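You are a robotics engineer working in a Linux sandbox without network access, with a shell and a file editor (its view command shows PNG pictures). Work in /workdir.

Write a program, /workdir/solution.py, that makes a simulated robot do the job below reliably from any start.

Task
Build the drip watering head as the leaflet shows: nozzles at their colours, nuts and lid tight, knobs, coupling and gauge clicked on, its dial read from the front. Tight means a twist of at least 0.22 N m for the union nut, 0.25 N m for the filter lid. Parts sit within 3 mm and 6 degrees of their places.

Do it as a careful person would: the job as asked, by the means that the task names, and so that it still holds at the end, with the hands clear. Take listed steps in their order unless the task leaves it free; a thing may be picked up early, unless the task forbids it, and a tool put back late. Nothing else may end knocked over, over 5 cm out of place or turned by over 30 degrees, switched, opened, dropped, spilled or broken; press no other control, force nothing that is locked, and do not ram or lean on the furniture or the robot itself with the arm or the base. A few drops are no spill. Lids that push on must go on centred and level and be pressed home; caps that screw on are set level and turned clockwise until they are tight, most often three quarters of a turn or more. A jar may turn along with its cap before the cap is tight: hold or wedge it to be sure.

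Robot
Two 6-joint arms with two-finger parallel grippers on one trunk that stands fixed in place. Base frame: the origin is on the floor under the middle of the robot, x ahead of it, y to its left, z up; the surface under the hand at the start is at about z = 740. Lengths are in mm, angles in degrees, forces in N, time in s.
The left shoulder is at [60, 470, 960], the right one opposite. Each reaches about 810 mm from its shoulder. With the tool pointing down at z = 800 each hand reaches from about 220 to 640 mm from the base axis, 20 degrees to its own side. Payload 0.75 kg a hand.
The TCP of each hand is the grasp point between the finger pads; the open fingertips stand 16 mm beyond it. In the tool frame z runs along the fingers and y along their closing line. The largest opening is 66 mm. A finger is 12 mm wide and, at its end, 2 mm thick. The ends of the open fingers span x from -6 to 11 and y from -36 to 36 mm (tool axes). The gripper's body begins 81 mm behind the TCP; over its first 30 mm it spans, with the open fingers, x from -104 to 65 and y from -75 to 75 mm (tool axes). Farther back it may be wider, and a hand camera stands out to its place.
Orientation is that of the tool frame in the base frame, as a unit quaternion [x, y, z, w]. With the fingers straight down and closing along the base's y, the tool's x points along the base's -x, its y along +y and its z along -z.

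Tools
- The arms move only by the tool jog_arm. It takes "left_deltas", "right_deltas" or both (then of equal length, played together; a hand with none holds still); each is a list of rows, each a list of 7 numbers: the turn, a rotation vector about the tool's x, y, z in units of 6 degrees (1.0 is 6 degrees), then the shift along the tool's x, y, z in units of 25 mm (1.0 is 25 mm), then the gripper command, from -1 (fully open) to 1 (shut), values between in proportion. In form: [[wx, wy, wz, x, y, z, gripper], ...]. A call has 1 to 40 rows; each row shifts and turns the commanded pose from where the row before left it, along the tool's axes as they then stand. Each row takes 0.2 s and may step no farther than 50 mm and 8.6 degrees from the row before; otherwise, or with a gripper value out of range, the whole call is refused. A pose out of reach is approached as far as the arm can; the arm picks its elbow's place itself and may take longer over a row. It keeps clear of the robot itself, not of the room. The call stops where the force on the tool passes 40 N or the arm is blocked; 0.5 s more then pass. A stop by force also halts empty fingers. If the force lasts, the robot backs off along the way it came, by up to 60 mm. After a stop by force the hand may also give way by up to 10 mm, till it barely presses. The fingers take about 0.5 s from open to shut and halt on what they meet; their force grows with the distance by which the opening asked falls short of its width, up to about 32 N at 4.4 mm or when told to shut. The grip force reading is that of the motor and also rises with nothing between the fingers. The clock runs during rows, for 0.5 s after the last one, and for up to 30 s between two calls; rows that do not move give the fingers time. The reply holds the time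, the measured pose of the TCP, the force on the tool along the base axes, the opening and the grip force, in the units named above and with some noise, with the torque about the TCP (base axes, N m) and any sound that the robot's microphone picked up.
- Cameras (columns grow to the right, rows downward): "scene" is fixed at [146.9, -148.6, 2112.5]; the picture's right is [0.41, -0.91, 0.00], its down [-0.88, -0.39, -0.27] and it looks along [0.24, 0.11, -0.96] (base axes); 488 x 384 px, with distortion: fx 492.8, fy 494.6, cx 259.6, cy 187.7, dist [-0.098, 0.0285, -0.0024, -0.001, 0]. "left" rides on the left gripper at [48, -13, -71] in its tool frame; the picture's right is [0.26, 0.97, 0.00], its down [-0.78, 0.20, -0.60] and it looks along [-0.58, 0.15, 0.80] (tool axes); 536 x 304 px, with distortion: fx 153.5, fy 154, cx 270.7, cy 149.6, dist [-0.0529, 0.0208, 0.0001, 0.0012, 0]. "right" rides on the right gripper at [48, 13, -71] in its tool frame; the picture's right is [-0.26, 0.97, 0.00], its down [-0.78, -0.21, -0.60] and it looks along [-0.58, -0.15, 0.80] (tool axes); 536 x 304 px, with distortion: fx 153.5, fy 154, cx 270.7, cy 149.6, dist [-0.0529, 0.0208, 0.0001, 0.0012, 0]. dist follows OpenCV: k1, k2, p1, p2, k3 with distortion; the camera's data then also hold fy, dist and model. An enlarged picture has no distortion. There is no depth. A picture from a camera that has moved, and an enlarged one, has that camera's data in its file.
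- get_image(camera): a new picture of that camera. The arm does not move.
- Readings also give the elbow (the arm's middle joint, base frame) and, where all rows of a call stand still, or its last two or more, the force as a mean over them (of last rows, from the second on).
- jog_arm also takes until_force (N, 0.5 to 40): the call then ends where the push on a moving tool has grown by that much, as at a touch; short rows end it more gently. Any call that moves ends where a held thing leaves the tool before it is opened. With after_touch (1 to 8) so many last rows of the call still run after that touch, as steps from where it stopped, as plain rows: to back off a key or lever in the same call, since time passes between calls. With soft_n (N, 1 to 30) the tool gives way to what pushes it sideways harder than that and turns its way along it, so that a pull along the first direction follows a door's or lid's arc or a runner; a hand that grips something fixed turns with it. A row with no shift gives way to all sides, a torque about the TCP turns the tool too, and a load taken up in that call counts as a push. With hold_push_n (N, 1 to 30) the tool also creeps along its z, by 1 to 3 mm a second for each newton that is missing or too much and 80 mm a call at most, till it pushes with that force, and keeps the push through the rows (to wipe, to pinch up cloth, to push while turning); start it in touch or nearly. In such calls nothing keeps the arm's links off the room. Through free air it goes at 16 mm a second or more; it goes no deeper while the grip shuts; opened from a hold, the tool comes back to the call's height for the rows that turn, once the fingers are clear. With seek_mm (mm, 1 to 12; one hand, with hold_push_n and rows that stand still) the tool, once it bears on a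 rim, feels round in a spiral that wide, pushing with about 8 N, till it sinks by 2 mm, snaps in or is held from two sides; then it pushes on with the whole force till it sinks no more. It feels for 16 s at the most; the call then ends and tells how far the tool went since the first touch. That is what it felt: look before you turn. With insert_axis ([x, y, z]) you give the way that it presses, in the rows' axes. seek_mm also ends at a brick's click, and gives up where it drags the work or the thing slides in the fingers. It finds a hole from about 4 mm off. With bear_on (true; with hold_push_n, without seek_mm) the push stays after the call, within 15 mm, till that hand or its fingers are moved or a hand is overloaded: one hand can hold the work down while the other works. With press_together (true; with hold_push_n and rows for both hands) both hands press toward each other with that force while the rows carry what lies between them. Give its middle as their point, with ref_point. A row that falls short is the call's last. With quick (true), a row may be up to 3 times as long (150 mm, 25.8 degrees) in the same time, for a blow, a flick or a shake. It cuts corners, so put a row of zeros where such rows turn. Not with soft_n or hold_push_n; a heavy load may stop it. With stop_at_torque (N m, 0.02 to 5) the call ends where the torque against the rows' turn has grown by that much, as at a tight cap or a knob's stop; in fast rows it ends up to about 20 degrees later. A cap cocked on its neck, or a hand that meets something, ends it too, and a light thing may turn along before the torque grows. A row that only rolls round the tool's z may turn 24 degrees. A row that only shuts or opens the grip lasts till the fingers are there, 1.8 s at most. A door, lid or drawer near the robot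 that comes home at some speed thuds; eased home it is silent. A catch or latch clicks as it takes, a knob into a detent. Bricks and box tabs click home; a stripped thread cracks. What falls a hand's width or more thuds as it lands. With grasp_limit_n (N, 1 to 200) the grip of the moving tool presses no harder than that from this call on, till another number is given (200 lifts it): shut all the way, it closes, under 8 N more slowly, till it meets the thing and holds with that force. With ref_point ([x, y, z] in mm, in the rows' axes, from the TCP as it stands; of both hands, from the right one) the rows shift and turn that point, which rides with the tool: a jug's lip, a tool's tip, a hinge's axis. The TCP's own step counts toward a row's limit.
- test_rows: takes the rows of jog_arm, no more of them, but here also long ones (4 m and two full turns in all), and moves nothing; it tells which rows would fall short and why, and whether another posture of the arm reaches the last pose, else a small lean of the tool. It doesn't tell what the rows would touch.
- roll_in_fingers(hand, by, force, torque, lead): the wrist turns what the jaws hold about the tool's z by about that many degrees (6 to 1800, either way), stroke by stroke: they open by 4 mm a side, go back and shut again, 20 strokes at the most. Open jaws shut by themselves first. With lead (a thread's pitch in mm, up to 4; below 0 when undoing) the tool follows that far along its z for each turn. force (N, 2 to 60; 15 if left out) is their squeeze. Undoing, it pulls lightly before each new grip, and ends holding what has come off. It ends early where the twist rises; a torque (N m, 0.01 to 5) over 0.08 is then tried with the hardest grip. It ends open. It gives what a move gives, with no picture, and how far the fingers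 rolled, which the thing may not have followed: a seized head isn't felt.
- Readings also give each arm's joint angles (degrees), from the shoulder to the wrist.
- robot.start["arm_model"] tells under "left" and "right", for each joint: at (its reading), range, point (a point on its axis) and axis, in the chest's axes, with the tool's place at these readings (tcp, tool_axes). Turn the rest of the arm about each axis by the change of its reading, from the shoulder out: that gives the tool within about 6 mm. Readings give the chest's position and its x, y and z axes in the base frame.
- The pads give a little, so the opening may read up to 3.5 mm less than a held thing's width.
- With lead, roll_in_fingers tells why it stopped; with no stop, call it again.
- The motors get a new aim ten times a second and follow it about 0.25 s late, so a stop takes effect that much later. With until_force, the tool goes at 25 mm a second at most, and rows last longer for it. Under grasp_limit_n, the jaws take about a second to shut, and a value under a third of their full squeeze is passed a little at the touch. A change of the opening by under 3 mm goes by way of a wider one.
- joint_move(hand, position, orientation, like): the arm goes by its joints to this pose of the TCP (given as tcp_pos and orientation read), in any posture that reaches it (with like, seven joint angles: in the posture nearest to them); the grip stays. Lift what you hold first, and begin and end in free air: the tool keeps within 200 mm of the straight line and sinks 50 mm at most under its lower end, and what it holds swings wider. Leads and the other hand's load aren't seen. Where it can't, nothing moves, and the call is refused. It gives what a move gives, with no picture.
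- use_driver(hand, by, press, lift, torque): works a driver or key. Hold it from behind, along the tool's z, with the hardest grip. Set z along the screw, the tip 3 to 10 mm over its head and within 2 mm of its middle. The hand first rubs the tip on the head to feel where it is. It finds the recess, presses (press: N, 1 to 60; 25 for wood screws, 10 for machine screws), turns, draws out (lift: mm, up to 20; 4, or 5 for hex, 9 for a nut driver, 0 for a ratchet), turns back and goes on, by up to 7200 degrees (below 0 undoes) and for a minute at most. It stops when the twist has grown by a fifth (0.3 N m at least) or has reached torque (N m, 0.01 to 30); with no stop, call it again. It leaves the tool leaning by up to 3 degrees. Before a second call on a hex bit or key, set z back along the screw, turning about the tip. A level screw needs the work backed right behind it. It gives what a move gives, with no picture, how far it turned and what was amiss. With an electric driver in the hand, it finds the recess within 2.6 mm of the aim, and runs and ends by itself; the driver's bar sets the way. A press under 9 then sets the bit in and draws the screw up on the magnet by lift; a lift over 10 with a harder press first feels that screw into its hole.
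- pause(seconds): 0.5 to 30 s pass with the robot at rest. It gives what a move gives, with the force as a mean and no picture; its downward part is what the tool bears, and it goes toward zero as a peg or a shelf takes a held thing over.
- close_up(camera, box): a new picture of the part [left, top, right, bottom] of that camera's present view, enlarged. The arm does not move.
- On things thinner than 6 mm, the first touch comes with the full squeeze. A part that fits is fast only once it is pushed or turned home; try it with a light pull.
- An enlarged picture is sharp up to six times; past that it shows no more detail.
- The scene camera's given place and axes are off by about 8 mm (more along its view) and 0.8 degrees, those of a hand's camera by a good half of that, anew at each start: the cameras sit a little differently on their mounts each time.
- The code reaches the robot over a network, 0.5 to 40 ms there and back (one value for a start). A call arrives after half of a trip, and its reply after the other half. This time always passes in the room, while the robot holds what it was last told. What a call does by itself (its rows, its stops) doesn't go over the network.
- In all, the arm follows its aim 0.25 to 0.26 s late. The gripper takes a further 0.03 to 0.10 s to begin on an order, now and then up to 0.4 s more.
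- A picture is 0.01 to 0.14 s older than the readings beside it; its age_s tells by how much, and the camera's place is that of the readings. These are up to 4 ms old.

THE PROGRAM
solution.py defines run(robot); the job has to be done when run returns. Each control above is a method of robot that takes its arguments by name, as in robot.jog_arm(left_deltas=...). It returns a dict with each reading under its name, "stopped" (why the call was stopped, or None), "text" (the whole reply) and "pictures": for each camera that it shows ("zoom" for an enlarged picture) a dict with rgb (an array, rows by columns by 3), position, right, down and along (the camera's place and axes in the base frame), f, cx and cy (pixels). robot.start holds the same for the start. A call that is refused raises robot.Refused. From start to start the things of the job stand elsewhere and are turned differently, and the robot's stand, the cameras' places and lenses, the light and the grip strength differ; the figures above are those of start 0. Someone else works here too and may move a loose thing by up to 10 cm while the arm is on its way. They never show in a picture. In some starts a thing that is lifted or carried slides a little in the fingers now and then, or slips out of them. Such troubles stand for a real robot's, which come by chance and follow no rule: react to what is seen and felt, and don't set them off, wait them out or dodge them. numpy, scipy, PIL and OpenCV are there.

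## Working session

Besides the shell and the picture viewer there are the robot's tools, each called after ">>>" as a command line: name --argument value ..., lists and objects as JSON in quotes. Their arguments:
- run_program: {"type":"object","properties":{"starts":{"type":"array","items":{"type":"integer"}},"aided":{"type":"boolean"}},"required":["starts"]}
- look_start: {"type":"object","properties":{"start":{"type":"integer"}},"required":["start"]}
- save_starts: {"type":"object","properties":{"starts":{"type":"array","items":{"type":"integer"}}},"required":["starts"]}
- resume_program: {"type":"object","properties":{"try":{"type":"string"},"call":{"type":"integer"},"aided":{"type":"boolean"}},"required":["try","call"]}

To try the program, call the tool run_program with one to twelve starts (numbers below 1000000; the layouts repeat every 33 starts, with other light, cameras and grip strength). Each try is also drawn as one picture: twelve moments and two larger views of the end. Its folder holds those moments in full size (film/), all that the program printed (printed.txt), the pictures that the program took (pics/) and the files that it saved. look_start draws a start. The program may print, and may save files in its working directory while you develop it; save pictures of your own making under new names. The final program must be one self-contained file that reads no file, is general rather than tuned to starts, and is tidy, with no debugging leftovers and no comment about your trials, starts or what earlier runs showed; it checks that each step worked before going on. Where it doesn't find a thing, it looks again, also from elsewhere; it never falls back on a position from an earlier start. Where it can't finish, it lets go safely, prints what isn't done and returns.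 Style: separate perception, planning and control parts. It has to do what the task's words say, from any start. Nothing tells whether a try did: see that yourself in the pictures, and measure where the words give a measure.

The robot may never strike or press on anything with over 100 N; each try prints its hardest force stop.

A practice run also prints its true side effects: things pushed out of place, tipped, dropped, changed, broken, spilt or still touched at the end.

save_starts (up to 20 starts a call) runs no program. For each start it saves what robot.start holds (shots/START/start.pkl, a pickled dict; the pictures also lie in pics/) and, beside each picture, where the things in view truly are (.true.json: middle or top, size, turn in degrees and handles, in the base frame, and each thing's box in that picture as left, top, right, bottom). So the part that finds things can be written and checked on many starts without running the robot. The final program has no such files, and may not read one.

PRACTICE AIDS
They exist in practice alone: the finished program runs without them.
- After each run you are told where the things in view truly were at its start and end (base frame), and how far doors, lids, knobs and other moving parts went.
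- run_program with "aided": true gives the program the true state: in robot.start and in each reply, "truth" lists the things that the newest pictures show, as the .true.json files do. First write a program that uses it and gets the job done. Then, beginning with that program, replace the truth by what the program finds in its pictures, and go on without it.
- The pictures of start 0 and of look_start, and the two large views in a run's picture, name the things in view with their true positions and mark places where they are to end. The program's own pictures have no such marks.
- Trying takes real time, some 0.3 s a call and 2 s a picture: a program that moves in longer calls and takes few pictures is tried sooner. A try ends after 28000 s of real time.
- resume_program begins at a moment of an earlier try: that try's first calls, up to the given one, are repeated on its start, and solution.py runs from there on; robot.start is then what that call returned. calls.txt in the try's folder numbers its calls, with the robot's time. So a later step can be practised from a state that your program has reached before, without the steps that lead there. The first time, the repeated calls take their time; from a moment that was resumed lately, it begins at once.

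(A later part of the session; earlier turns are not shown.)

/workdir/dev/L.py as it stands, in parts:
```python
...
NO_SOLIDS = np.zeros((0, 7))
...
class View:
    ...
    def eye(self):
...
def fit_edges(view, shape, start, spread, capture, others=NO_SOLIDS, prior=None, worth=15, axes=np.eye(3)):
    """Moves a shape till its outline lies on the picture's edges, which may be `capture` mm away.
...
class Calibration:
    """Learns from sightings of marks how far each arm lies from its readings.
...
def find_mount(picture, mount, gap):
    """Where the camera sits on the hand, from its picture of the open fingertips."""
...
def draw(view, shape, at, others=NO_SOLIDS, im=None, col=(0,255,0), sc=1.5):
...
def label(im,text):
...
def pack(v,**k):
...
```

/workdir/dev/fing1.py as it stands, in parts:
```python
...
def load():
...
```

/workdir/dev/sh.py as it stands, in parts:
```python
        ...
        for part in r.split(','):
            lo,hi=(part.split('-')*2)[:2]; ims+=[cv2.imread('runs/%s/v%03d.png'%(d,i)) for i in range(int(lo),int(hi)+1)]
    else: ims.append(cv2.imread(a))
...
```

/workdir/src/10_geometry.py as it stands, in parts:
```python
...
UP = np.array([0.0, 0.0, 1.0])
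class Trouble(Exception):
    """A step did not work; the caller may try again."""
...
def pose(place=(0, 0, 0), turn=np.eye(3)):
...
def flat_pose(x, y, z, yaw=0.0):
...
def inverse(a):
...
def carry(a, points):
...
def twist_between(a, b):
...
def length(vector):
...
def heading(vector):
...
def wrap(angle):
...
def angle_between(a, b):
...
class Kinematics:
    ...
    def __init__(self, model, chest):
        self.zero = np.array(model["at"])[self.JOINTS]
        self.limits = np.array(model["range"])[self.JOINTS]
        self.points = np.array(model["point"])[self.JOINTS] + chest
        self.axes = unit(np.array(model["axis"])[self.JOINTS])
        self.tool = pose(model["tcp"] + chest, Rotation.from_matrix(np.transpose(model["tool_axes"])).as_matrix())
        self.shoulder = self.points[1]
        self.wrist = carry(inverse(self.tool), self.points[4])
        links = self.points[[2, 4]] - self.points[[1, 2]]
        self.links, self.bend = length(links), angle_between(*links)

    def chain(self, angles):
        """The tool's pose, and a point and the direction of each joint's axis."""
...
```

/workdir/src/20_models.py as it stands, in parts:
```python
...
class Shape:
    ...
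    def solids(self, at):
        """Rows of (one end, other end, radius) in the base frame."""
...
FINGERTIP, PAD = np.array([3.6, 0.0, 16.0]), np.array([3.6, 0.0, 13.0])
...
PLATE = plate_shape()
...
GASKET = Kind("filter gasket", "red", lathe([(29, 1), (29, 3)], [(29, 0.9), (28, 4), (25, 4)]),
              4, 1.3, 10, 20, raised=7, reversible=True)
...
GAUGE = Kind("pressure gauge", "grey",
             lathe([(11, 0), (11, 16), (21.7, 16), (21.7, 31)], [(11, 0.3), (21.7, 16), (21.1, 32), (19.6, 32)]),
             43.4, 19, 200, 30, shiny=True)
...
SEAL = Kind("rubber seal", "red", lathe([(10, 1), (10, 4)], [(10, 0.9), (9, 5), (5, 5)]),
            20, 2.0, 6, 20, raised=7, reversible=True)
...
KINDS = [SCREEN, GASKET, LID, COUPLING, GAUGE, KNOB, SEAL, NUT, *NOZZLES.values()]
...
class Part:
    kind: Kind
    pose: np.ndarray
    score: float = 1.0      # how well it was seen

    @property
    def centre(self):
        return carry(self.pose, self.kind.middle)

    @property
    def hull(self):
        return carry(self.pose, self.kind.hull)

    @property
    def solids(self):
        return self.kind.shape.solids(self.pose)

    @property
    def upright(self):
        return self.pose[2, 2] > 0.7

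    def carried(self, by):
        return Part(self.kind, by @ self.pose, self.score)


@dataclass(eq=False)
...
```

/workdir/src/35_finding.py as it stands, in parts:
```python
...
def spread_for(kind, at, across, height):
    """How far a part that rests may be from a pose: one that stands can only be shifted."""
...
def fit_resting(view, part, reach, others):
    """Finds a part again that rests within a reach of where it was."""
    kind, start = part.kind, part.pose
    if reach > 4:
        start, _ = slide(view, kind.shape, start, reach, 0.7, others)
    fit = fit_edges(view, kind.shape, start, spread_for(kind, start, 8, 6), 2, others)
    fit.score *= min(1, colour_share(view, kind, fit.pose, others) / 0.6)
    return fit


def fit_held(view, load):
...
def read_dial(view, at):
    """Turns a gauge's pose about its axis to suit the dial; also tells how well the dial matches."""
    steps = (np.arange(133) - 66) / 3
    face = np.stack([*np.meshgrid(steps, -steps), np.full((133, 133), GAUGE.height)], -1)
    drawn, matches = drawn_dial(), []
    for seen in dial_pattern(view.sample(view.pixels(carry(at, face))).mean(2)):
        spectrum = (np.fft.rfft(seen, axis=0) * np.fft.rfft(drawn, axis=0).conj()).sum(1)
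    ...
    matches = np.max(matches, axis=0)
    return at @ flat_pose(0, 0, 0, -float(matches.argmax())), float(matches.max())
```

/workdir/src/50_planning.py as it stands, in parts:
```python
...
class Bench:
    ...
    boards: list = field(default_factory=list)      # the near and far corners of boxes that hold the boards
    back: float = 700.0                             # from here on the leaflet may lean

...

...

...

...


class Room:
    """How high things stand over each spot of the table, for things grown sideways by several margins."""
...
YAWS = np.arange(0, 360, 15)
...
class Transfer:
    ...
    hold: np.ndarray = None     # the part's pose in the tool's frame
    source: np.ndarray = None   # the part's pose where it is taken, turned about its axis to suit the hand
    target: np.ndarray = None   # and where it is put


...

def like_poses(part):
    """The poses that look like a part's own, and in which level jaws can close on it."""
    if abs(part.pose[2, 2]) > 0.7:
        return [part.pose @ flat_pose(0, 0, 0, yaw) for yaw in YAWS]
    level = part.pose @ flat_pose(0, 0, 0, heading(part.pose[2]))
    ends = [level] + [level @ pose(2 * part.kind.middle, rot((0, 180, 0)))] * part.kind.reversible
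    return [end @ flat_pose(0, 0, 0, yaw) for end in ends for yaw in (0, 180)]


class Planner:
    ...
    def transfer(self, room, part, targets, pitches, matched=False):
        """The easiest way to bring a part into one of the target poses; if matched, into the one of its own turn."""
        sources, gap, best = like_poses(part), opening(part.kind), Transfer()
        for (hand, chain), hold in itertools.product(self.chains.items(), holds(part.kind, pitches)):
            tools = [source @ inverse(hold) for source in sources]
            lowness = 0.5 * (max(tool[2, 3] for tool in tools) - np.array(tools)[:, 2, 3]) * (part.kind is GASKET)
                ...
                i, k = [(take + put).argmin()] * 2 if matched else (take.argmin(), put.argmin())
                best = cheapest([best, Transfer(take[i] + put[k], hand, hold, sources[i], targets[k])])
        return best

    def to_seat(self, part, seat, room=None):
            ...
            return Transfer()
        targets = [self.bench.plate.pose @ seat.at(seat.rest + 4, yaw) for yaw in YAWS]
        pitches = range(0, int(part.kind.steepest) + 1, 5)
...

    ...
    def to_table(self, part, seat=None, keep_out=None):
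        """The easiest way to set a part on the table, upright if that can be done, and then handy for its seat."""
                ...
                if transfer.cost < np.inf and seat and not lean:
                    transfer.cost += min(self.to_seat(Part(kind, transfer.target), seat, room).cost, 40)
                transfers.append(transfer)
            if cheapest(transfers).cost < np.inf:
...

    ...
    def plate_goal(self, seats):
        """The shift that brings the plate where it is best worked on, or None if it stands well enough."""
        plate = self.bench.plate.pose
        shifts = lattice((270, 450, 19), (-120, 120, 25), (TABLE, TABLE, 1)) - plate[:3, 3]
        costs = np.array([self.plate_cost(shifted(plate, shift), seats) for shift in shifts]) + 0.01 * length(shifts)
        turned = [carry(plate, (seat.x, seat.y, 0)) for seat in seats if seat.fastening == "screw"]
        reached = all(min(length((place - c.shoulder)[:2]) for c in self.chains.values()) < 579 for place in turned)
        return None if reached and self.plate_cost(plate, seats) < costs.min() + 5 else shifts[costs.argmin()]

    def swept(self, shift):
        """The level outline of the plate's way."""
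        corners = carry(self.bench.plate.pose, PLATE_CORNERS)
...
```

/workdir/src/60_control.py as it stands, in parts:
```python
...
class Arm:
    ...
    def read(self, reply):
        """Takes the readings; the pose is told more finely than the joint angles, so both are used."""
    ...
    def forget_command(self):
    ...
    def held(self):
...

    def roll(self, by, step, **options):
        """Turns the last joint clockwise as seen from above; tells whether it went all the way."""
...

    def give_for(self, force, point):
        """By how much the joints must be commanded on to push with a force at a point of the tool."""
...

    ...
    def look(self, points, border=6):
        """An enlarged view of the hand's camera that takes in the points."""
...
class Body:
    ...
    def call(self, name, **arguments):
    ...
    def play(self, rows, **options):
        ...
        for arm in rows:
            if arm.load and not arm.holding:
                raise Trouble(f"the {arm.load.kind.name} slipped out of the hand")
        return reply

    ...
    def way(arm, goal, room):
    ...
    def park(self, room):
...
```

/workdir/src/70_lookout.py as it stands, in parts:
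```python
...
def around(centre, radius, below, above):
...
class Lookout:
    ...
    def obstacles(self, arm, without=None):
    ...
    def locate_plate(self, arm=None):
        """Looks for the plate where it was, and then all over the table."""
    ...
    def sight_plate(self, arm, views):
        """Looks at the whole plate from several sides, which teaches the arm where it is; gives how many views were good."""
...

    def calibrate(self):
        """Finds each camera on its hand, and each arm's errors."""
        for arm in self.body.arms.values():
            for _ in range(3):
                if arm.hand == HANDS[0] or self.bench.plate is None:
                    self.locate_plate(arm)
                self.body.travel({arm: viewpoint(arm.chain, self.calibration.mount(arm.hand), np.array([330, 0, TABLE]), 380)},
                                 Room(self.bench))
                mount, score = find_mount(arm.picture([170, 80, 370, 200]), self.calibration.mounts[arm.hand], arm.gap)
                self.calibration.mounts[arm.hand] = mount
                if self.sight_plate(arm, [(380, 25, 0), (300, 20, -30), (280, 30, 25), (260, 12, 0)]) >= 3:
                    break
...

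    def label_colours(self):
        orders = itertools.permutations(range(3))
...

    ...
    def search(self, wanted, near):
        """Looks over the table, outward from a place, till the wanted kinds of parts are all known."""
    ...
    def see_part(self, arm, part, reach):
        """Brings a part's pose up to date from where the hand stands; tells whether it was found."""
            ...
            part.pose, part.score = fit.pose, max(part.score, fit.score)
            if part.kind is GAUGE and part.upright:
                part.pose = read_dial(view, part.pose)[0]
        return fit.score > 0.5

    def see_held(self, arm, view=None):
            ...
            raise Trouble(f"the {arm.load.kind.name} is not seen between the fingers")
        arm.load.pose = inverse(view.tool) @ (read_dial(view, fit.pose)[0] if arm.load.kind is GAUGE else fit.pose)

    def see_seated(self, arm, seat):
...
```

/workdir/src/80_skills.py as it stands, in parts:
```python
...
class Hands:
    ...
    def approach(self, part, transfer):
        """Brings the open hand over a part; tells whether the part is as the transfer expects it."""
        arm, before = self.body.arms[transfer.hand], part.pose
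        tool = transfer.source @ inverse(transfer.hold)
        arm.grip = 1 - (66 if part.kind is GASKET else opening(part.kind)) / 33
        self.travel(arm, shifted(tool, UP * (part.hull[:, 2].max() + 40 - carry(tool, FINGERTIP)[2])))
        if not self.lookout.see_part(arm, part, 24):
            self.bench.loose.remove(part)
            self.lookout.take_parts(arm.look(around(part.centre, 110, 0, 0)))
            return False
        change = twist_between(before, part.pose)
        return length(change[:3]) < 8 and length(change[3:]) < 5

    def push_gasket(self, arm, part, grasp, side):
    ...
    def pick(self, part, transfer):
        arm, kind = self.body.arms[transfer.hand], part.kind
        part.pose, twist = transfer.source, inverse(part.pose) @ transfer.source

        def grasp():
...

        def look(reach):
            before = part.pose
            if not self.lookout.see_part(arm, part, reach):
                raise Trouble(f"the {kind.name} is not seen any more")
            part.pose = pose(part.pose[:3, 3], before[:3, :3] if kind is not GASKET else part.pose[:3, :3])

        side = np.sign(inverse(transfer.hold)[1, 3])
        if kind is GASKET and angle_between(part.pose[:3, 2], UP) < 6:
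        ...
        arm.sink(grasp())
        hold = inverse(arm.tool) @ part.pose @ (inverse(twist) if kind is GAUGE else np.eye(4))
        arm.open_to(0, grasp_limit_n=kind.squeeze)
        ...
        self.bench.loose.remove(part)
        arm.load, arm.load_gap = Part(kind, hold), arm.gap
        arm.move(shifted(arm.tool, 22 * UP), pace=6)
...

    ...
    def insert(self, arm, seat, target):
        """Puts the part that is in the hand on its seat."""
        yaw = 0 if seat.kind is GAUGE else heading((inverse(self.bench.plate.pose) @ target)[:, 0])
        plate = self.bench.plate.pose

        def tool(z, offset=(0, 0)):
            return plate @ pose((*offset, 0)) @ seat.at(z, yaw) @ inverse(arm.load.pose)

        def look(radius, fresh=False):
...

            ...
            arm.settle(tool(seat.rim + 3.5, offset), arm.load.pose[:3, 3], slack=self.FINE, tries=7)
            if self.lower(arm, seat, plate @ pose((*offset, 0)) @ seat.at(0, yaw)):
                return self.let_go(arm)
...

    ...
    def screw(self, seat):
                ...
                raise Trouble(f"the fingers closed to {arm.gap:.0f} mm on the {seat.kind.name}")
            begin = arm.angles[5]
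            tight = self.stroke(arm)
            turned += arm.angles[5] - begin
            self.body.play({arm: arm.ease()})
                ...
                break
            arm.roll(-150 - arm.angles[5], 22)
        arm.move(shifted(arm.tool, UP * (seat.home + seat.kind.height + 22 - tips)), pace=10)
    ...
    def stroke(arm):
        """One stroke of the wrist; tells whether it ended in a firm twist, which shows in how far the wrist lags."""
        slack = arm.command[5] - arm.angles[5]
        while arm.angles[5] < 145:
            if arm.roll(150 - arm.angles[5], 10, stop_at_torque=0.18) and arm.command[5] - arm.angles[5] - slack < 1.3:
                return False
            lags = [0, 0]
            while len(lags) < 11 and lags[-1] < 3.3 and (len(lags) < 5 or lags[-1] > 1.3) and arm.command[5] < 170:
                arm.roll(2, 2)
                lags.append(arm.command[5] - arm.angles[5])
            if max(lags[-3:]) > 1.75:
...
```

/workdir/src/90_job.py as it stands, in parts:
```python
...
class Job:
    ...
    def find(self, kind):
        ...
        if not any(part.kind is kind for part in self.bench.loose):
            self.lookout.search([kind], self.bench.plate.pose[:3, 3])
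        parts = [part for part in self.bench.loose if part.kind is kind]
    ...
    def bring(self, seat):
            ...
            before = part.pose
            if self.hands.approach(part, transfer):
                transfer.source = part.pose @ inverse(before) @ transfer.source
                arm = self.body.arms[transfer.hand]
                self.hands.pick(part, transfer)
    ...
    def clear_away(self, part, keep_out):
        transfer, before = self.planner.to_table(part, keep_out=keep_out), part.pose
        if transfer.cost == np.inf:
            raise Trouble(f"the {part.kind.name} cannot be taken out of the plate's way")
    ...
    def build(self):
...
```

```bash
cd /workdir && df -h . | tail -1; du -sh runs; ls runs/028_start0 runs/028_start0/pics | head -30; python3 - <<'E'
def sub(p,*pairs):
    s=open(p).read()
    for a,b in zip(pairs[::2],pairs[1::2]):
        assert a in s,(p,a); s=s.replace(a,b)
    open(p,'w').write(s)
open('dev/sub.py','w').write('''def sub(p,*pairs):
    s=open(p).read()
    for a,b in zip(pairs[::2],pairs[1::2]):
        assert s.count(a)>=1,(p,a); s=s.replace(a,b)
    open(p,'w').write(s)
def cut(p,a,b,new):
    s=open(p).read(); i=s.index(a); j=s.index(b,i) if b else len(s); open(p,'w').write(s[:i]+new+s[j:])
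''')
exec(open('dev/sub.py').read())
sub('src/10_geometry.py','''        self.shoulder = self.points[1]
''','''        self.shoulder, self.sense = self.points[1], np.sign(self.axes[5] @ self.tool[:3, 2])
''')
sub('src/20_models.py','''    score: float = 1.0      # how well it was seen
''','''    score: float = 1.0      # how well it was seen
    dial: float = 0.0       # by how much a gauge's dial is turned in its frame
''','''        return Part(self.kind, by @ self.pose, self.score)
''','''        return Part(self.kind, by @ self.pose, self.score, self.dial)
''')
sub('src/35_finding.py','''    """Turns a gauge's pose about its axis to suit the dial; also tells how well the dial matches."""''','''    """By how much a gauge's dial is turned in the frame of a pose, and how well it then matches."""''',
'''    return at @ flat_pose(0, 0, 0, -float(matches.argmax())), float(matches.max())''','''    return wrap(-float(matches.argmax())), float(matches.max())''',
'''    fit = fit_edges(view, kind.shape, start, spread_for(kind, start, 8, 6), 2, others)
''','''    fit = fit_edges(view, kind.shape, start, spread_for(kind, start, 8, 6), 2, others)
    if kind is SEAL and angle_between(fit.pose[:3, 2], UP) < 10:
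        level = flat_pose(*fit.pose[:3, 3], heading(start[:, 0]))
        fit = fit_edges(view, kind.shape, level, [8, 8, 6, 0.01, 0.01, 0.01], 1, others)
''')
sub('src/50_planning.py','''    source: np.ndarray = None   # the part's pose where it is taken, turned about its axis to suit the hand
    target: np.ndarray = None   # and where it is put
''','''    twist: np.ndarray = None    # how the part's frame is turned first to suit the hand
    target: np.ndarray = None   # the pose into which it is put
''','''def like_poses(part):
    """The poses that look like a part's own, and in which level jaws can close on it."""
    if abs(part.pose[2, 2]) > 0.7:
        return [part.pose @ flat_pose(0, 0, 0, yaw) for yaw in YAWS]
    level = part.pose @ flat_pose(0, 0, 0, heading(part.pose[2]))
''','''def twists(part):
    """The turns of a part's frame that leave it as it looks, and after which level jaws can close on it."""
    if abs(part.pose[2, 2]) > 0.7:
        return [flat_pose(0, 0, 0, yaw) for yaw in YAWS]
    level = flat_pose(0, 0, 0, heading(part.pose[2]))
''','sources, gap, best = like_poses(part),','turns, gap, best = twists(part),','[source @ inverse(hold) for source in sources]','[part.pose @ turn @ inverse(hold) for turn in turns]','hold, sources[i], targets[k]','hold, turns[i], targets[k]',
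'seat.at(seat.rest + 4, yaw) for yaw in YAWS]','seat.at(seat.rest + 4, yaw - part.dial) for yaw in YAWS]',
'''                    transfer.cost += min(self.to_seat(Part(kind, transfer.target), seat, room).cost, 40)
''','''                    staged = Part(kind, transfer.target, dial=part.dial - heading(transfer.twist[:, 0]))
                    transfer.cost += min(self.to_seat(staged, seat, room).cost, 40)
''','''    back: float = 700.0 ''','''    last_seen: dict = field(default_factory=dict)   # where a part of each kind went missing
    back: float = 700.0 ''')
cut('src/60_control.py','    def roll(self','    def give_for','''    @property
    def rolled(self):
        """The last joint's angle, counted clockwise as seen from above."""
        return self.chain.sense * self.angles[5]

    @property
    def roll_lag(self):
        return self.chain.sense * self.command[5] - self.rolled

    def roll(self, by, step, **options):
        """Turns the last joint on; tells whether it went all the way."""
        count = int(np.ceil(abs(by) / step))
        self.command = self.command + np.eye(6)[5] * self.chain.sense * by
        rows = [[0, 0, by / count / 6, 0, 0, 0, self.grip]] * count
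        stopped = self.body.call("jog_arm", **{self.hand + "_deltas": rows}, **options)["stopped"]
        if stopped:
            self.forget_command()
        return not stopped

''')
cut('src/70_lookout.py','    def calibrate(self)','    def label_colours','''    def calibrate(self):
        """Finds each camera on its hand, and each arm's errors."""
        for arm in self.body.arms.values():
            picture = arm.picture([170, 80, 370, 200])
            self.calibration.mounts[arm.hand], _ = find_mount(picture, self.calibration.mounts[arm.hand], arm.gap)
        self.locate_plate()
        for arm in self.body.arms.values():
            if self.sight_plate(arm, [(380, 25, 0), (300, 20, -30), (280, 30, 25), (260, 12, 0)]) < 3:
                raise Trouble(f"the {arm.hand} camera does not show the plate well")

''')
sub('src/70_lookout.py','''            if part.kind is GAUGE and part.upright:
                part.pose = read_dial(view, part.pose)[0]
''','''            self.see_dial(view, part, part.pose)
''','''        arm.load.pose = inverse(view.tool) @ (read_dial(view, fit.pose)[0] if arm.load.kind is GAUGE else fit.pose)
''','''        arm.load.pose = inverse(view.tool) @ fit.pose
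        self.see_dial(view, arm.load, fit.pose)

    @staticmethod
    def see_dial(view, part, at):
        if part.kind is GAUGE and at[2, 2] > 0.7:
            dial, match = read_dial(view, at)
            part.dial = dial if match > 0.35 else part.dial
''')
sub('src/80_skills.py','''        arm, before = self.body.arms[transfer.hand], part.pose
        tool = transfer.source @ inverse(transfer.hold)
''','''        arm, before, dial = self.body.arms[transfer.hand], part.pose, part.dial
        tool = part.pose @ transfer.twist @ inverse(transfer.hold)
''','''            self.bench.loose.remove(part)
            self.lookout.take_parts''','''            self.bench.loose.remove(part)
            self.bench.last_seen[part.kind] = part.centre
            self.lookout.take_parts''','''length(change[3:]) < 5
''','''length(change[3:]) < 6 and abs(wrap(part.dial - dial)) < 5
''','''        part.pose, twist = transfer.source, inverse(part.pose) @ transfer.source
''','''        part.pose, part.dial = part.pose @ transfer.twist, part.dial - heading(transfer.twist[:, 0])
''','''        def look(reach):
            before = part.pose
            if not self.lookout.see_part(arm, part, reach):
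                raise Trouble(f"the {kind.name} is not seen any more")
            part.pose = pose(part.pose[:3, 3], before[:3, :3] if kind is not GASKET else part.pose[:3, :3])

''','','''        look(6)
''','''        if not self.lookout.see_part(arm, part, 6):
            raise Trouble(f"the {kind.name} is not seen any more")
''',''' @ (inverse(twist) if kind is GAUGE else np.eye(4))''','','Part(kind, hold), arm.gap','Part(kind, hold, dial=part.dial), arm.gap',
'''        yaw = 0 if seat.kind is GAUGE else heading((inverse(self.bench.plate.pose) @ target)[:, 0])
        plate = self.bench.plate.pose

        def tool(z, offset=(0, 0)):
            return plate @ pose((*offset, 0)) @ seat.at(z, yaw) @ inverse(arm.load.pose)
''','''        plate = self.bench.plate.pose
        yaw = heading((inverse(plate) @ target)[:, 0])

        def place(z, offset=(0, 0)):
            return plate @ pose((*offset, 0)) @ seat.at(z, -arm.load.dial if seat.kind is GAUGE else yaw)

        def tool(z, offset=(0, 0)):
            return place(z, offset) @ inverse(arm.load.pose)
''','plate @ pose((*offset, 0)) @ seat.at(0, yaw)):','place(0, offset)):',
'begin = arm.angles[5]','begin = arm.rolled','turned += arm.angles[5] - begin','turned += arm.rolled - begin','arm.roll(-150 - arm.angles[5], 22)','arm.roll(-150 - arm.rolled, 22)',
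'slack = arm.command[5] - arm.angles[5]','slack = arm.roll_lag','while arm.angles[5] < 145','while arm.rolled < 145',
'arm.roll(150 - arm.angles[5], 10, stop_at_torque=0.18) and arm.command[5] - arm.angles[5] - slack < 1.3','arm.roll(150 - arm.rolled, 10, stop_at_torque=0.18) and arm.roll_lag - slack < 1.3',
'arm.command[5] < 170','arm.rolled < 168','lags.append(arm.command[5] - arm.angles[5])','lags.append(arm.roll_lag)')
sub('src/90_job.py','''            before = part.pose
            if self.hands.approach(part, transfer):
                transfer.source = part.pose @ inverse(before) @ transfer.source
''','''            if self.hands.approach(part, transfer):
''','''        transfer, before = self.planner.to_table(part, keep_out=keep_out), part.pose
''','''        transfer = self.planner.to_table(part, keep_out=keep_out)
''','''            transfer.source = part.pose @ inverse(before) @ transfer.source
''','','self.lookout.search([kind], self.bench.plate.pose[:3, 3])','self.lookout.search([kind], self.bench.last_seen.get(kind, self.bench.plate.pose[:3, 3]))',
'''            if arm.load and not arm.holding:
''','''            if arm.load and not arm.holding:
                self.bench.last_seen[arm.load.kind] = arm.held.centre
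''')
E
cat > dev/trace.py <<'E'

# ---------------- tracing for development runs
import functools, traceback, sys
LOG=open('log.txt','w'); VIEWS=[]; ST=dict(t=0,calls=0,job=None,t0=time.time())
def say(*a): print('%6.1f'%ST['t'],*a,file=LOG,flush=True)
def keep(v,tag,*things,**k):
    im=np.ascontiguousarray(v.rgb[:,:,::-1])
    for shape,at,others in things: draw(v,shape,at,others,im,sc=1)
    VIEWS.append(dict(pack(v,tag=tag,things=[t[1:] for t in things],**k),png=cv2.imencode('.jpg',v.rgb,[1,97])[1])); cv2.imwrite('v%03d.jpg'%len(VIEWS),label(im,'%d %s'%(len(VIEWS),tag))); return 'v%d'%len(VIEWS)
def wrapm(cls,name,before=None,after=None):
    static=isinstance(cls.__dict__[name],staticmethod); f=getattr(cls,name)
    def g(*a,**k):
        if before: before(*a,**k)
        r=f(*a,**k)
        if after: after(r,*a,**k)
        return r
    setattr(cls,name,staticmethod(g) if static else g)
def wrapf(name,after):
    f=globals()[name]
    def g(*a,**k):
        r=f(*a,**k); after(r,*a,**k); return r
    globals()[name]=g
def _called(r,s,name,**k):
    ST['t']=r['time_s']; ST['calls']+=1; ST['last']=r; h=[l for l in r['text'].split('\n') if l.startswith('heard')]
    if h or r['stopped']: say('   !',name,r['stopped'] or '',h)
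wrapm(Body,'call',after=_called)
wrapm(Arm,'picture',before=lambda *a:ST.update(calls=ST['calls']+1))
def tilt(X): return angle_between(X[:3,2],UP)
wrapf('fit_resting',lambda f,v,p,reach,o:say('  part',p.kind.name,'%.2f'%f.score,'at',f.pose[:3,3].round(1),'tilt %.0f'%tilt(f.pose),'d',(f.pose-p.pose)[:3,3].round(1),keep(v,'%s %.2f'%(p.kind.name,f.score),(p.kind.shape,f.pose,o),kind=p.kind.name,start=p.pose)))
wrapf('fit_held',lambda f,v,l:say('  held %.2f'%f.score,f.points,'change',twist_between(l.pose,inverse(v.tool)@f.pose).round(1),'gap',v.gap,keep(v,'held %.2f'%f.score,(l.kind.shape,f.pose,NO_SOLIDS),kind=l.kind.name,start=l.pose)))
wrapf('read_dial',lambda r,v,at:say('  dial %.0f q %.2f'%r))
wrapf('find_mount',lambda r,*a:say('mount %.2f'%r[1],r[0][:3,3]))
wrapf('find_plate',lambda f,v,o:say('find_plate %.2f'%f.score,f.points,f.pose[:3,3].round(),keep(v,'find %.2f'%f.score,(PLATE,f.pose,o))))
wrapf('find_parts',lambda r,v,k,i:say('find_parts',['%s %.2f %s%s'%(p.kind.name.split()[-1],p.score,p.centre.round().astype(int),'' if p.upright else 'L') for p in r],keep(v,'parts',*[(p.kind.shape,p.pose,NO_SOLIDS) for p in r])))
wrapf('fit_plate',lambda f,v,g,reach,o:ST.update(pf=(f,v,g,o)))
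wrapm(Lookout,'take_plate',before=lambda s,arm,v,f,fresh:say('  plate %.2f'%f.score,f.points,'d',twist_between(s.bench.plate.pose,f.pose).round(1),'fresh'*bool(fresh),keep(v,'plate %.2f'%f.score,(PLATE,f.pose,s.obstacles(arm)))))
def desc(t): return '%s pitch %d cost %.1f to %s'%(t.hand,round(np.degrees(np.arctan2(inverse(t.hold)[0,2],-inverse(t.hold)[2,2]))),t.cost,t.target[:3,3].round())
wrapm(Hands,'approach',before=lambda s,p,t:say(' approach',p.kind.name,p.centre.round(),desc(t)))
wrapm(Hands,'put_down',before=lambda s,*a:say(' put_down'))
wrapm(Hands,'insert',before=lambda s,arm,seat,t:say(' insert',seat.x))
wrapm(Hands,'screw',before=lambda s,seat:say(' screw'),after=lambda r,*a:say(' turned %.0f'%r[1]))
wrapm(Hands,'drag',before=lambda s,sh:say(' drag',sh,s.bench.plate),after=lambda r,s,sh:say(' dragged',s.bench.plate))
wrapm(Body,'move',after=lambda r,s,p,*a,**k:len(p)==2 and k.get('rest') is False and say('   pull',[(x.tool[:3,3].round(),x.gap,ST['last'][x.hand+'_wrist_force']) for x in p]))
def _low(s,arm,seat,base): ST.update(base=base,steps=[])
def _lowered(r,s,arm,seat,base): say('  lower',r,' '.join(ST['steps'])); ST['base']=None
wrapm(Hands,'lower',_low,_lowered)
def _creep(r,s,goal,push=0,point=None):
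    if ST.get('base') is not None and s.load: d=(inverse(ST['base'])@s.held.pose)[:3,3]; ST['steps'].append('%.1f(%.1f,%.1f)%s'%(d[2],d[0],d[1],'F%d'%push if push else ''))
wrapm(Arm,'creep',after=_creep)
wrapm(Arm,'sink',after=lambda r,s,goal,point=FINGERTIP:say('  sunk',twist_between(goal@pose(point),s.tool@pose(point)).round(1)))
wrapm(Arm,'settle',after=lambda r,*a,**k:length(r[:2])>.7 and say('  settle',r.round(1)))
wrapm(Arm,'roll',after=lambda r,s,by,step,**k:by>0 and say('   roll %.0f → %.0f lag %.2f gap %.1f'%(by,s.rolled,s.roll_lag,s.gap)))
wrapm(Arm,'open_to',after=lambda r,s,gap,**k:gap==0 and say('  closed',s.gap,r[s.hand+'_grasp_force']))
def _seated(r,s,arm,seat):
    L,sc,v,P=r; say('  SEATED %.2f'%sc,(L[:3,3]-(seat.x,seat.y,seat.home)).round(1),'tilt %.1f'%tilt(L),keep(v,'seated %.2f'%sc,(seat.kind.shape,P@L,s.bench.solids()),kind=seat.kind.name,plate=P,seat=(seat.x,seat.y)))
wrapm(Lookout,'see_seated',after=_seated)
def truth(job,names=None):
    r=job.body.robot.get_image(camera='scene'); ST['calls']+=1
    return [(t['name'],t['centre'],t['yaw'],t['tilt']) for t in r.get('truth',[]) if names is None or t['name'] in names]
def _fill(job,seat):
    say('=====',seat.kind.name,seat.x,'call',ST['calls'],'real %.0f'%(time.time()-ST['t0']))
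    robot=job.body.robot; job.body.robot=None
    try: open('state%d.pkl'%ST['calls'],'wb').write(freeze(job))
    finally: job.body.robot=robot
import io
NAMED={id(v):('kind',i) for i,v in enumerate(KINDS)}; NAMED.update({id(Calibration.PLATE_NOISE):('noise',0)})
def freeze(job):
    class P(pickle.Pickler):
        def persistent_id(s,o): return NAMED.get(id(o)) or (('class',o.__name__) if isinstance(o,type) and globals().get(o.__name__) is o and o.__module__==Job.__module__ else None)
    f=io.BytesIO(); P(f,2).dump(job); return f.getvalue()
def thaw(path):
    class U(pickle.Unpickler):
        def persistent_load(s,k): return KINDS[k[1]] if k[0]=='kind' else Calibration.PLATE_NOISE if k[0]=='noise' else globals()[k[1]]
    return U(open(path,'rb')).load()
wrapm(Job,'fill',before=_fill)
wrapm(Job,'get_ready',after=lambda r,j:say('READY',j.bench.plate,j.lookout.label_colours(),len(j.bench.loose),['%s %.2f %s'%(p.kind.name.split()[-1],p.score,p.centre.round().astype(int)) for p in j.bench.loose],j.bench.boards))
def _rec(job):
    say('RECOVER')
    for arm in job.body.arms.values():
        if arm.tool[2,3]<900: say('  ',arm.hand,arm.tool[:3,3].round(),arm.gap,keep(arm.look(around(carry(arm.tool,FINGERTIP),60,30,10)),'trouble'))
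wrapm(Job,'recover',before=_rec)
_print=print
def print(*a,**k):
    if 'file' not in k:
        say('PRINT',*a)
        if a and a[0]=='Trouble:' and 'plate' in str(a[1]) and 'pf' in ST: f,v,g,o=ST['pf']; say(keep(v,'lastplate %.2f'%f.score,(PLATE,f.pose,o),start=g))
    _print(*a,**k)
_run=run; RESUME=None
def run(robot):
    try:
        if RESUME:
            job=thaw(RESUME); job.body.robot=robot; job.build(); job.body.park(Room(job.bench))
        else: _run(robot)
    except BaseException: say(traceback.format_exc()); raise
    finally: say('END calls',ST['calls'],'real %.0f'%(time.time()-ST['t0'])); pickle.dump(VIEWS,open('views.pkl','wb'))
E
cat > build.sh <<'E'
#!/bin/bash
# ./build.sh -> clean solution; ./build.sh dev [files] -> traced one
cd /workdir; cat src/*.py dev/dbg.py > dev/L.py
if [ "$1" = dev ]; then shift; cat src/*.py dev/dbg.py dev/trace.py "$@" > solution.py; else cat src/*.py > solution.py; fi
python3 -m py_compile solution.py && wc -l solution.py; python3 -m pyflakes solution.py 2>/dev/null | head
E
sed -i "s/v%03d.png/v%03d.jpg/" dev/sh.py; ./build.sh dev
```

```text
/dev/vda        252G  2.8G   79G   4% /
1.3G	runs
runs/028_start0:
calls.txt
data.pkl
film
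film.png
log.txt
pics
printed.txt
solution.py

runs/028_start0/pics:
000_left.json
000_left.png
000_right.json
000_right.png
000_scene.json
000_scene.png
002_scene.json
002_scene.png
004_zoom.json
004_zoom.png
005_zoom.json
005_zoom.png
008_zoom.json
008_zoom.png
010_zoom.json
010_zoom.png
013_zoom.json
013_zoom.png
015_zoom.json
2185 solution.py
```

```bash
cd /workdir && wc -l src/*
```

```text
   174 src/10_geometry.py
   248 src/20_models.py
   174 src/30_vision.py
   221 src/35_finding.py
   105 src/40_calibration.py
   322 src/50_planning.py
   278 src/60_control.py
   165 src/70_lookout.py
   253 src/80_skills.py
   131 src/90_job.py
  2071 total
```

>>> run_program --starts '[0,11]' --aided true

```text
start 0: the program ran to its end; ended at 1746 s after 1133 calls; force stops 2, the hardest at 40 N; side effects: none; picture: runs/029_start0/film.png
truly, at the start (base frame, mm): manifold plate middle [572.0, 48.0, 779.0], turned -92.0 degrees; rubber seal middle [440.0, 400.0, 757.0], turned -90.0 degrees; red nozzle middle [505.0, 330.0, 771.0], turned -90.0 degrees; rubber seal middle [440.0, 330.0, 757.0], turned -90.0 degrees; blue nozzle middle [505.0, 260.0, 771.0], turned -90.0 degrees; rubber seal middle [440.0, 260.0, 757.0], turned -90.0 degrees; yellow nozzle middle [505.0, 400.0, 771.0], turned -90.0 degrees; filter screen middle [617.0, -327.0, 772.0], turned -9.0 degrees; filter gasket middle [442.0, -257.0, 757.0], turned -91.0 degrees; union nut middle [575.0, 405.0, 756.0], turned -90.0 degrees; valve knob middle [643.0, 400.0, 758.0], turned -90.0 degrees; union nut middle [575.0, 330.0, 756.0], turned -90.0 degrees; valve knob middle [643.0, 330.0, 758.0], turned -90.0 degrees; union nut middle [575.0, 255.0, 756.0], turned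 -90.0 degrees; valve knob middle [655.0, 245.0, 758.0], turned 162.0 degrees; filter lid middle [534.0, -168.0, 763.0], turned -91.0 degrees
truly, at the end (base frame, mm): manifold plate middle [313.0, 41.0, 779.0], turned -94.0 degrees; red nozzle middle [261.0, 123.0, 814.0], turned -140.0 degrees; blue nozzle middle [255.0, 46.0, 814.0], turned -125.0 degrees; rubber seal middle [261.0, 122.0, 788.0], turned -127.0 degrees; yellow nozzle middle [250.0, -32.0, 814.0], turned -139.0 degrees; filter gasket middle [379.0, 35.0, 804.0], turned 26.0 degrees; union nut middle [249.0, -33.0, 796.0], turned -170.0 degrees; valve knob middle [309.0, -37.0, 798.0], turned -155.0 degrees; union nut middle [255.0, 45.0, 796.0], turned -168.0 degrees; valve knob middle [315.0, 41.0, 798.0], turned -124.0 degrees; union nut middle [261.0, 123.0, 796.0], turned -152.0 degrees; valve knob middle [321.0, 118.0, 798.0], turned 125.0 degrees; filter lid middle [379.0, 36.0, 821.0], turned -89.0 degrees; hose coupling middle [385.0, 113.0, 813.0], turned 67.0 degrees; pressure gauge middle [373.0, -42.0, 802.0], turned -94.0 degrees; parts board middle [535.0, 330.0, 749.0], turned -90.0 degrees
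Trouble: the fingers closed to 0 mm on the filter gasket
Trouble: the fingers closed to 0 mm on the filter gasket
Trouble: stopped in row 3 (right hand): the force on the tool passed its limit at 40 N (the readings are from after the stop); the commanded pose is now the measured one
Trouble: stopped in row 6 (right hand): the force on the tool passed its limit at 40 N (the readings are from after the stop); the commanded pose is now the measured one
Trouble: no view of [689.  46. 758.]
Trouble: the left hand cannot reach [ 291. -161.  766.]
Trouble: the valve knob is not seen any more
Trouble: the left hand cannot reach [323. 113. 831.]

start 11: the program ran to its end; ended at 1365 s after 920 calls; force stops 0; side effects: none; picture: runs/029_start11/film.png
truly, at the start (base frame, mm): manifold plate middle [394.0, 100.0, 779.0], turned -94.0 degrees; rubber seal middle [440.0, 455.0, 757.0], turned -91.0 degrees; red nozzle middle [504.0, 384.0, 771.0], turned -91.0 degrees; rubber seal middle [439.0, 385.0, 757.0], turned -91.0 degrees; blue nozzle middle [504.0, 314.0, 771.0], turned -91.0 degrees; rubber seal middle [439.0, 315.0, 757.0], turned -91.0 degrees; yellow nozzle middle [505.0, 454.0, 771.0], turned -91.0 degrees; filter screen middle [599.0, 183.0, 764.0], turned 169.0 degrees; filter gasket middle [430.0, -209.0, 757.0], turned -87.0 degrees; union nut middle [575.0, 459.0, 756.0], turned -91.0 degrees; valve knob middle [643.0, 453.0, 758.0], turned -91.0 degrees; union nut middle [574.0, 384.0, 756.0], turned -91.0 degrees; valve knob middle [650.0, 395.0, 758.0], turned -117.0 degrees; union nut middle [574.0, 309.0, 756.0], turned -91.0 degrees; valve knob middle [660.0, 308.0, 758.0], turned 141.0 degrees; filter lid middle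 [514.0, -114.0, 763.0], turned -87.0 degrees
truly, at the end (base frame, mm): manifold plate middle [394.0, 100.0, 779.0], turned -94.0 degrees; rubber seal middle [331.0, 25.0, 788.0], turned -155.0 degrees; red nozzle middle [340.0, 181.0, 814.0], turned -126.0 degrees; rubber seal middle [336.0, 103.0, 788.0], turned -128.0 degrees; blue nozzle middle [335.0, 104.0, 814.0], turned -124.0 degrees; rubber seal middle [341.0, 181.0, 788.0], turned -108.0 degrees; yellow nozzle middle [331.0, 26.0, 814.0], turned -156.0 degrees; filter gasket middle [460.0, 96.0, 804.0], turned -110.0 degrees; union nut middle [331.0, 26.0, 796.0], turned 176.0 degrees; valve knob middle [391.0, 22.0, 798.0], turned -139.0 degrees; union nut middle [336.0, 104.0, 796.0], turned -136.0 degrees; valve knob middle [396.0, 100.0, 798.0], turned -166.0 degrees; union nut middle [341.0, 182.0, 796.0], turned -137.0 degrees; valve knob middle [401.0, 178.0, 798.0], turned 121.0 degrees; filter lid middle [459.0, 96.0, 821.0], turned -48.0 degrees; hose coupling middle [465.0, 174.0, 812.0], turned -18.0 degrees
Trouble: stopped in row 19 (left hand): the arm was blocked (arm near the robot's body); the commanded pose is now the measured one
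```

```bash
cd /workdir && grep -v "roll \|  sunk\|pull" runs/029_start0/log.txt | cut -c1-260 | sed -n 1,135p
```

```text
   3.4 mount 0.96 [ 47.07 -13.91 -68.83]
   3.4 mount 0.98 [ 54.86  12.08 -73.76]
   7.0 find_plate 0.88 658 [554.  40. 735.] v1
   9.7   plate 0.88 869 d [ 7.3  0.5 -0.3 -3.1  3.1  0.8]  v2
  12.4   plate 0.89 805 d [-1.2  1.9 -2.4  0.3  0.2  0.3]  v3
  16.4   plate 0.90 843 d [-2.2 -0.4 -0.1 -0.   0.1 -0.3]  v4
  19.3   plate 0.88 798 d [-0.1 -0.1 -0.4 -0.  -0.1 -0. ]  v5
  27.6   plate 0.84 884 d [ -1.6 -14.8   0.3  -1.9  -1.6   1.4]  v6
  30.8   plate 0.83 833 d [-1.6  1.8 -0.7  0.4  0.2  0.3]  v7
  34.9   plate 0.81 790 d [-0.7  0.3 -0.7  0.2 -0.1  0.2]  v8
  37.6   plate 0.82 796 d [-0.   0.5 -0.1  0.  -0.  -0.1]  v9
  40.4 find_parts ['screen 0.88 [ 616 -325  773]', 'gauge 0.73 [ 616 -209  767]', 'lid 0.85 [ 533 -168  762]', 'coupling 0.74 [ 532 -262  775]'] v10
  42.7 find_parts ['gasket 0.94 [ 443 -255  756]', 'lid 0.98 [ 532 -167  762]', 'coupling 0.64 [ 530 -261  778]'] v11
  45.3 find_parts [] v12
  48.2 find_parts ['gasket 0.91 [ 442 -256  760]', 'coupling 0.54 [ 528 -261  777]'] v13
  55.1 find_parts ['nut 1.00 [574 255 760]', 'knob 0.93 [656 246 758]', 'knob 0.96 [645 331 758]', 'nozzle 0.93 [510 266 764]'] v14
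  62.2 find_parts ['screen 0.78 [ 616 -326  775]'] v15
  64.7 find_parts ['screen 0.73 [ 616 -328  773]'] v16
  67.2 find_parts ['gasket 0.85 [ 444 -257  755]', 'coupling 0.68 [ 531 -266  777]'] v17
  73.5 find_parts ['nut 0.97 [577 331 758]', 'seal 0.88 [443 263 756]', 'nozzle 0.52 [505 260 775]'] v18
  79.2 find_parts ['gasket 0.90 [ 442 -258  757]'] v19
  82.2 find_parts ['gasket 0.81 [ 440 -256  759]'] v20
  89.0 find_parts ['seal 0.85 [444 263 756]', 'nozzle 0.57 [505 260 772]'] v21
  94.8 find_parts ['gasket 0.54 [ 439 -259  757]'] v22
  97.5 find_parts [] v23
 102.5 find_parts [] v24
 109.7 find_parts ['seal 0.75 [445 263 756]', 'seal 0.88 [445 333 756]'] v25
 115.5 find_parts [] v26
 121.0 find_parts ['nut 0.88 [575 405 763]', 'nut 0.93 [575 332 762]', 'nut 0.95 [574 259 766]', 'knob 0.94 [642 401 760]', 'knob 1.00 [654 248 759]', 'knob 0.97 [642 332 761]'] v27
 124.0 find_parts ['nut 0.97 [573 406 760]', 'nut 0.98 [573 332 761]', 'nut 0.99 [574 258 758]', 'nozzle 0.71 [504 333 771]', 'seal 0.94 [444 405 748]', 'seal 0.97 [444 333 749]', 'seal 1.00 [444 261 746]', 'nozzle 0.87 [509 404 766]', 'nozzle 0.80 [508 262 76
 124.0 READY Mark(x=np.float64(572.6062243169889), y=np.float64(50.20332958318891), z=740.0, yaw=np.float64(-92.45569447472461)) ['red', 'blue', 'yellow'] 17 ['nut 1.00 [574 255 760]', 'knob 1.00 [654 248 759]', 'seal 1.00 [444 261 746]', 'lid 0.98 [ 532 -167 
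 124.0  drag [-131.3   -5.1    0. ] Mark(x=np.float64(572.6062243169889), y=np.float64(50.20332958318891), z=740.0, yaw=np.float64(-92.45569447472461))
 129.2   plate 0.87 388 d [-0.7 -0.5  0.4 -0.2 -0.3 -0.1] fresh v29
 129.2   plate 0.84 596 d [ 1.1 -0.3  0.1 -0.   0.1  0.2]  v30
 132.0   settle [-0.8 -0.3  2.3 -0.2 -0.1 -0.1]
 136.8   settle [ 0.7  0.3  2.   0.2 -0.  -0.1]
 160.7  dragged Mark(x=np.float64(443.69878601372943), y=np.float64(45.36847320639704), z=740.0, yaw=np.float64(-92.4065164705422))
 168.2 find_plate 0.88 734 [449.  44. 741.] v31
 171.1   plate 0.86 770 d [-1.8  1.2 -0.2 -0.  -0.   0. ]  v32
 179.1   plate 0.79 780 d [-0.5 -1.  -0.4  0.1  0.1  0. ]  v33
 179.1  drag [-137.35   -3.7     0.  ] Mark(x=np.float64(447.353237320385), y=np.float64(43.70341850279473), z=740.0, yaw=np.float64(-93.26286676582106))
 184.0   plate 0.80 528 d [-0.5 -0.1  0.1 -0.2  0.3 -0. ] fresh v34
 184.0   plate 0.71 552 d [-0.7 -0.6 -0.7  0.2 -0.  -0. ]  v35
 190.7   settle [-0.6 -0.5 -2.  -0.1  0.1  0. ]
 214.8  dragged Mark(x=np.float64(314.3688506985687), y=np.float64(40.735095621922355), z=740.0, yaw=np.float64(-93.32130624243511))
 222.1 find_plate 0.87 729 [316.  41. 740.] v36
 224.9   plate 0.86 763 d [-1.   1.1  0.3 -0.2 -0.   0. ]  v37
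 232.6   plate 0.76 777 d [-0.5 -0.3 -1.5  0.   0.1  0.1]  v38
 232.6 ===== filter screen 0 call 130 real 257
 232.6  approach filter screen [ 616. -325.  773.] right pitch 15 cost 0.9 to [381.  38. 786.]
 237.4   part filter screen 0.92 at [ 617.4 -325.9  749.1] tilt 0 d [ 1.5 -1.1  0.1] v39
 239.2   part filter screen 0.85 at [ 617.7 -325.6  748.5] tilt 1 d [ 0.3  0.3 -0.6] v40
 245.2   closed 26.7 18.6
 248.3   held 0.89 342 change [-0.4 -0.4 -0.1  0.6 -0.2 -0.2] gap 26.7 v41
 248.3  insert 0
 254.1   held 0.88 217 change [ 0.3 -0.1 -0.1  0.   0.2 -0. ] gap 26.7 v42
 254.1   plate 0.75 664 d [-0.4  0.3 -1.4  0.2 -0.1  0.1] fresh v43
 256.2   held 0.92 249 change [-0.  0.  0.  0.  0. -0.] gap 26.7 v44
 256.2   plate 0.74 623 d [ 0.   0.5 -1.1  0.1 -0.1 -0.1]  v45
 268.6   lower True 75.1(0.1,-0.4) 65.2(-0.5,-0.4) 55.3(-0.2,-0.5) 48.4(-0.2,-0.6) 45.3(-0.3,-0.4) 43.1(0.0,-0.3) 43.1(1.3,-0.2) 42.8(0.0,0.0)F3
 272.9   plate 0.77 649 d [ 0.2  0.5 -0.7  0.2 -0.1  0. ]  v46
 272.9   SEATED 0.67 [0.4 0.2 0.9] tilt 0.6 v47
 272.9 ===== filter gasket 0 call 160 real 305
 272.9  approach filter gasket [ 443. -255.  756.] right pitch 10 cost 0.7 to [380.  37. 821.]
 276.8   part filter gasket 0.64 at [ 445.3 -255.8  754.8] tilt 8 d [ 2.4 -0.3  0.3] v48
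 278.8   part filter gasket 0.61 at [ 444.5 -254.6  755.6] tilt 3 d [-0.8  1.2  0.9] v49
 283.9   settle [-0.9 -0.6 -0.5 -2.2  2.4 -0.2]
 290.6   closed 0.0 13.7
 291.6 PRINT Trouble: the fingers closed to 0 mm on the filter gasket
 291.6 RECOVER
 291.6    right [ 469. -273.  774.] 0.0 v50
 304.7 find_plate 0.89 727 [316.  41. 740.] v51
 304.7 ===== filter gasket 0 call 184 real 343
 304.7  approach filter gasket [ 445. -254.  758.] right pitch 10 cost 1.0 to [381.  36. 821.]
 311.7   part filter gasket 0.41 at [ 443.2 -249.8  750.3] tilt 10 d [-1.3  4.8 -5.3] v52
 311.7 find_parts ['gasket 0.61 [ 441 -251  756]'] v53
 311.7  approach filter gasket [ 441. -251.  756.] right pitch 10 cost 1.2 to [381.  36. 821.]
 314.2   part filter gasket 0.39 at [ 440.8 -254.1  749.9] tilt 10 d [-0.2 -3.2 -3.7] v54
 314.2 find_parts ['gasket 0.57 [ 440 -251  756]', 'coupling 0.68 [ 531 -259  776]'] v55
 314.2  approach filter gasket [ 440. -251.  756.] right pitch 10 cost 1.0 to [381.  36. 821.]
 317.4   part filter gasket 0.64 at [ 440.5 -251.2  754.1] tilt 1 d [ 0.6  0.1 -0.1] v56
 319.4   part filter gasket 0.70 at [ 440.4 -250.6  756. ] tilt 1 d [-0.2  0.6  1.9] v57
 327.8   part filter gasket 0.76 at [ 442.  -253.1  757.1] tilt 3 d [ 1.6 -0.4  1.1] v58
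 338.5   closed 0.0 25.2
 339.5 PRINT Trouble: the fingers closed to 0 mm on the filter gasket
 339.5 RECOVER
 339.5    right [ 445. -280.  774.] 0.0 v59
 352.2 find_plate 0.88 725 [316.  40. 740.] v60
 352.2 ===== filter gasket 0 call 221 real 397
 352.2  approach filter gasket [ 442. -253.  759.] right pitch 10 cost 0.7 to [381.  35. 821.]
 359.5   part filter gasket 0.70 at [ 441.7 -251.4  756.8] tilt 14 d [-0.3  1.7 -0.3] v61
 359.5  approach filter gasket [ 441. -252.  759.] right pitch 10 cost 1.3 to [381.  35. 821.]
 362.7   part filter gasket 0.74 at [ 441.7 -251.2  756.6] tilt 14 d [ 0.   0.2 -0.2] v62
 364.8   part filter gasket 0.73 at [ 442.8 -250.1  755.5] tilt 16 d [ 1.1  1.1 -1.1] v63
 373.5   closed 4.6 12.4
 376.6   held 0.82 224 change [ 0.2  0.4  0.5 -1.4  0.4  0.3] gap 4.5 v64
 376.6  insert 0
 383.4   held 0.71 144 change [-0.1 -0.1 -0.2  0.5 -0.8 -0.1] gap 4.5 v65
 383.4   plate 0.73 533 d [-1.7  1.2 -0.2  0.1  0.1  0.1] fresh v66
 385.5   held 0.77 197 change [ 0.1  0.1 -0.1 -0.6  0.4  0.1] gap 4.5 v67
 385.5   plate 0.69 342 d [-0.4  0.3 -0.1  0.3 -0.   0.3]  v68
 394.0   lower True 80.4(0.6,-0.6) 80.2(1.5,-0.8) 80.3(1.3,-0.6) 80.2(1.3,-0.6)
 397.8   plate 0.69 477 d [ 0.   0.3 -0.1  0.1 -0.1 -0.1]  v69
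 397.8   SEATED 0.74 [ 0.8 -0.9  3.6] tilt 2.3 v70
 397.8 ===== filter lid 0 call 255 real 451
 397.8  approach filter lid [ 532. -167.  762.] right pitch 15 cost 0.9 to [380.  36. 819.]
 401.7   part filter lid 0.87 at [ 533.4 -162.8  747.9] tilt 0 d [1.  4.5 0.6] v71
 403.7   part filter lid 0.79 at [ 533.5 -162.2  747.8] tilt 0 d [ 0.1  0.6 -0.2] v72
 406.0   settle [ 0.8  0.1 -0.4  0.1  0.6  0.2]
 410.5   closed 56.4 32.3
 413.6   held 0.65 188 change [-2.4 -0.4  2.1 -0.1 -1.9  0. ] gap 56.4 v73
 413.6  insert 0
 418.7   held 0.75 132 change [ 0.7 -0.2 -0.9  0.5  0.2 -0.1] gap 56.4 v74
 418.7   plate 0.73 496 d [-0.   0.2 -0.3  0.2 -0.1 -0.1] fresh v75
 420.7   held 0.64 167 change [ 0.8  0.3 -0.8  0.   0.7  0. ] gap 56.4 v76
 420.7   plate 0.72 344 d [-0.   0.9 -0.4  0.2  0.1  0.2]  v77
 430.4   lower True 81.9(0.5,-0.1) 78.6(-0.4,0.0) 76.5(-0.7,0.1) 74.4(-0.8,0.3) 74.4(-0.7,0.2) 74.5(-0.9,0.3)F3
 434.4  screw
 444.6   plate 0.85 484 d [-0.3 -0.5  0.9 -0.1  0.6 -0.2] fresh v78
 446.4   plate 0.81 288 d [-0.6 -0.1  0.8  0.2  0.3 -0. ]  v79
 453.2   closed 54.9 31.8
 468.8   closed 54.9 32.1
 485.0   settle [ 0.9 -0.2  1.  -0.3 -0.1  0.1]
 486.4   closed 54.7 31.7
 501.1   closed 54.7 32.3
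 507.6    ! jog_arm stopped in row 23 (left hand): the torque grew by the amount asked; the commanded pose is now the measured one []
 513.2  turned 1103
 513.2   plate 0.86 412 d [-0.9  0.6 -0.4 -0.4  0.2 -0. ]  v80
 513.2   SEATED 0.85 [ 0.1 -0.4 -0.2] tilt 1.4 v81
 513.2 ===== hose coupling -78 call 320 real 563
 513.2  approach hose coupling [ 532. -262.  775.] right pitch 25 cost 7.4 to [387. 113. 790.]
 520.9   part hose coupling 0.77 at [ 531.9 -257.9  749.4] tilt 0 d [0.  3.7 0.8] v82
 522.7   part hose coupling 0.62 at [ 532.2 -257.6  749.6] tilt 0 d [0.4 0.3 0.2] v83
 530.0   closed 29.0 31.8
 533.4   held 0.75 199 change [-0.9 -0.1 -0.9 -0.1  1.5  0. ] gap 29.0 v84
```

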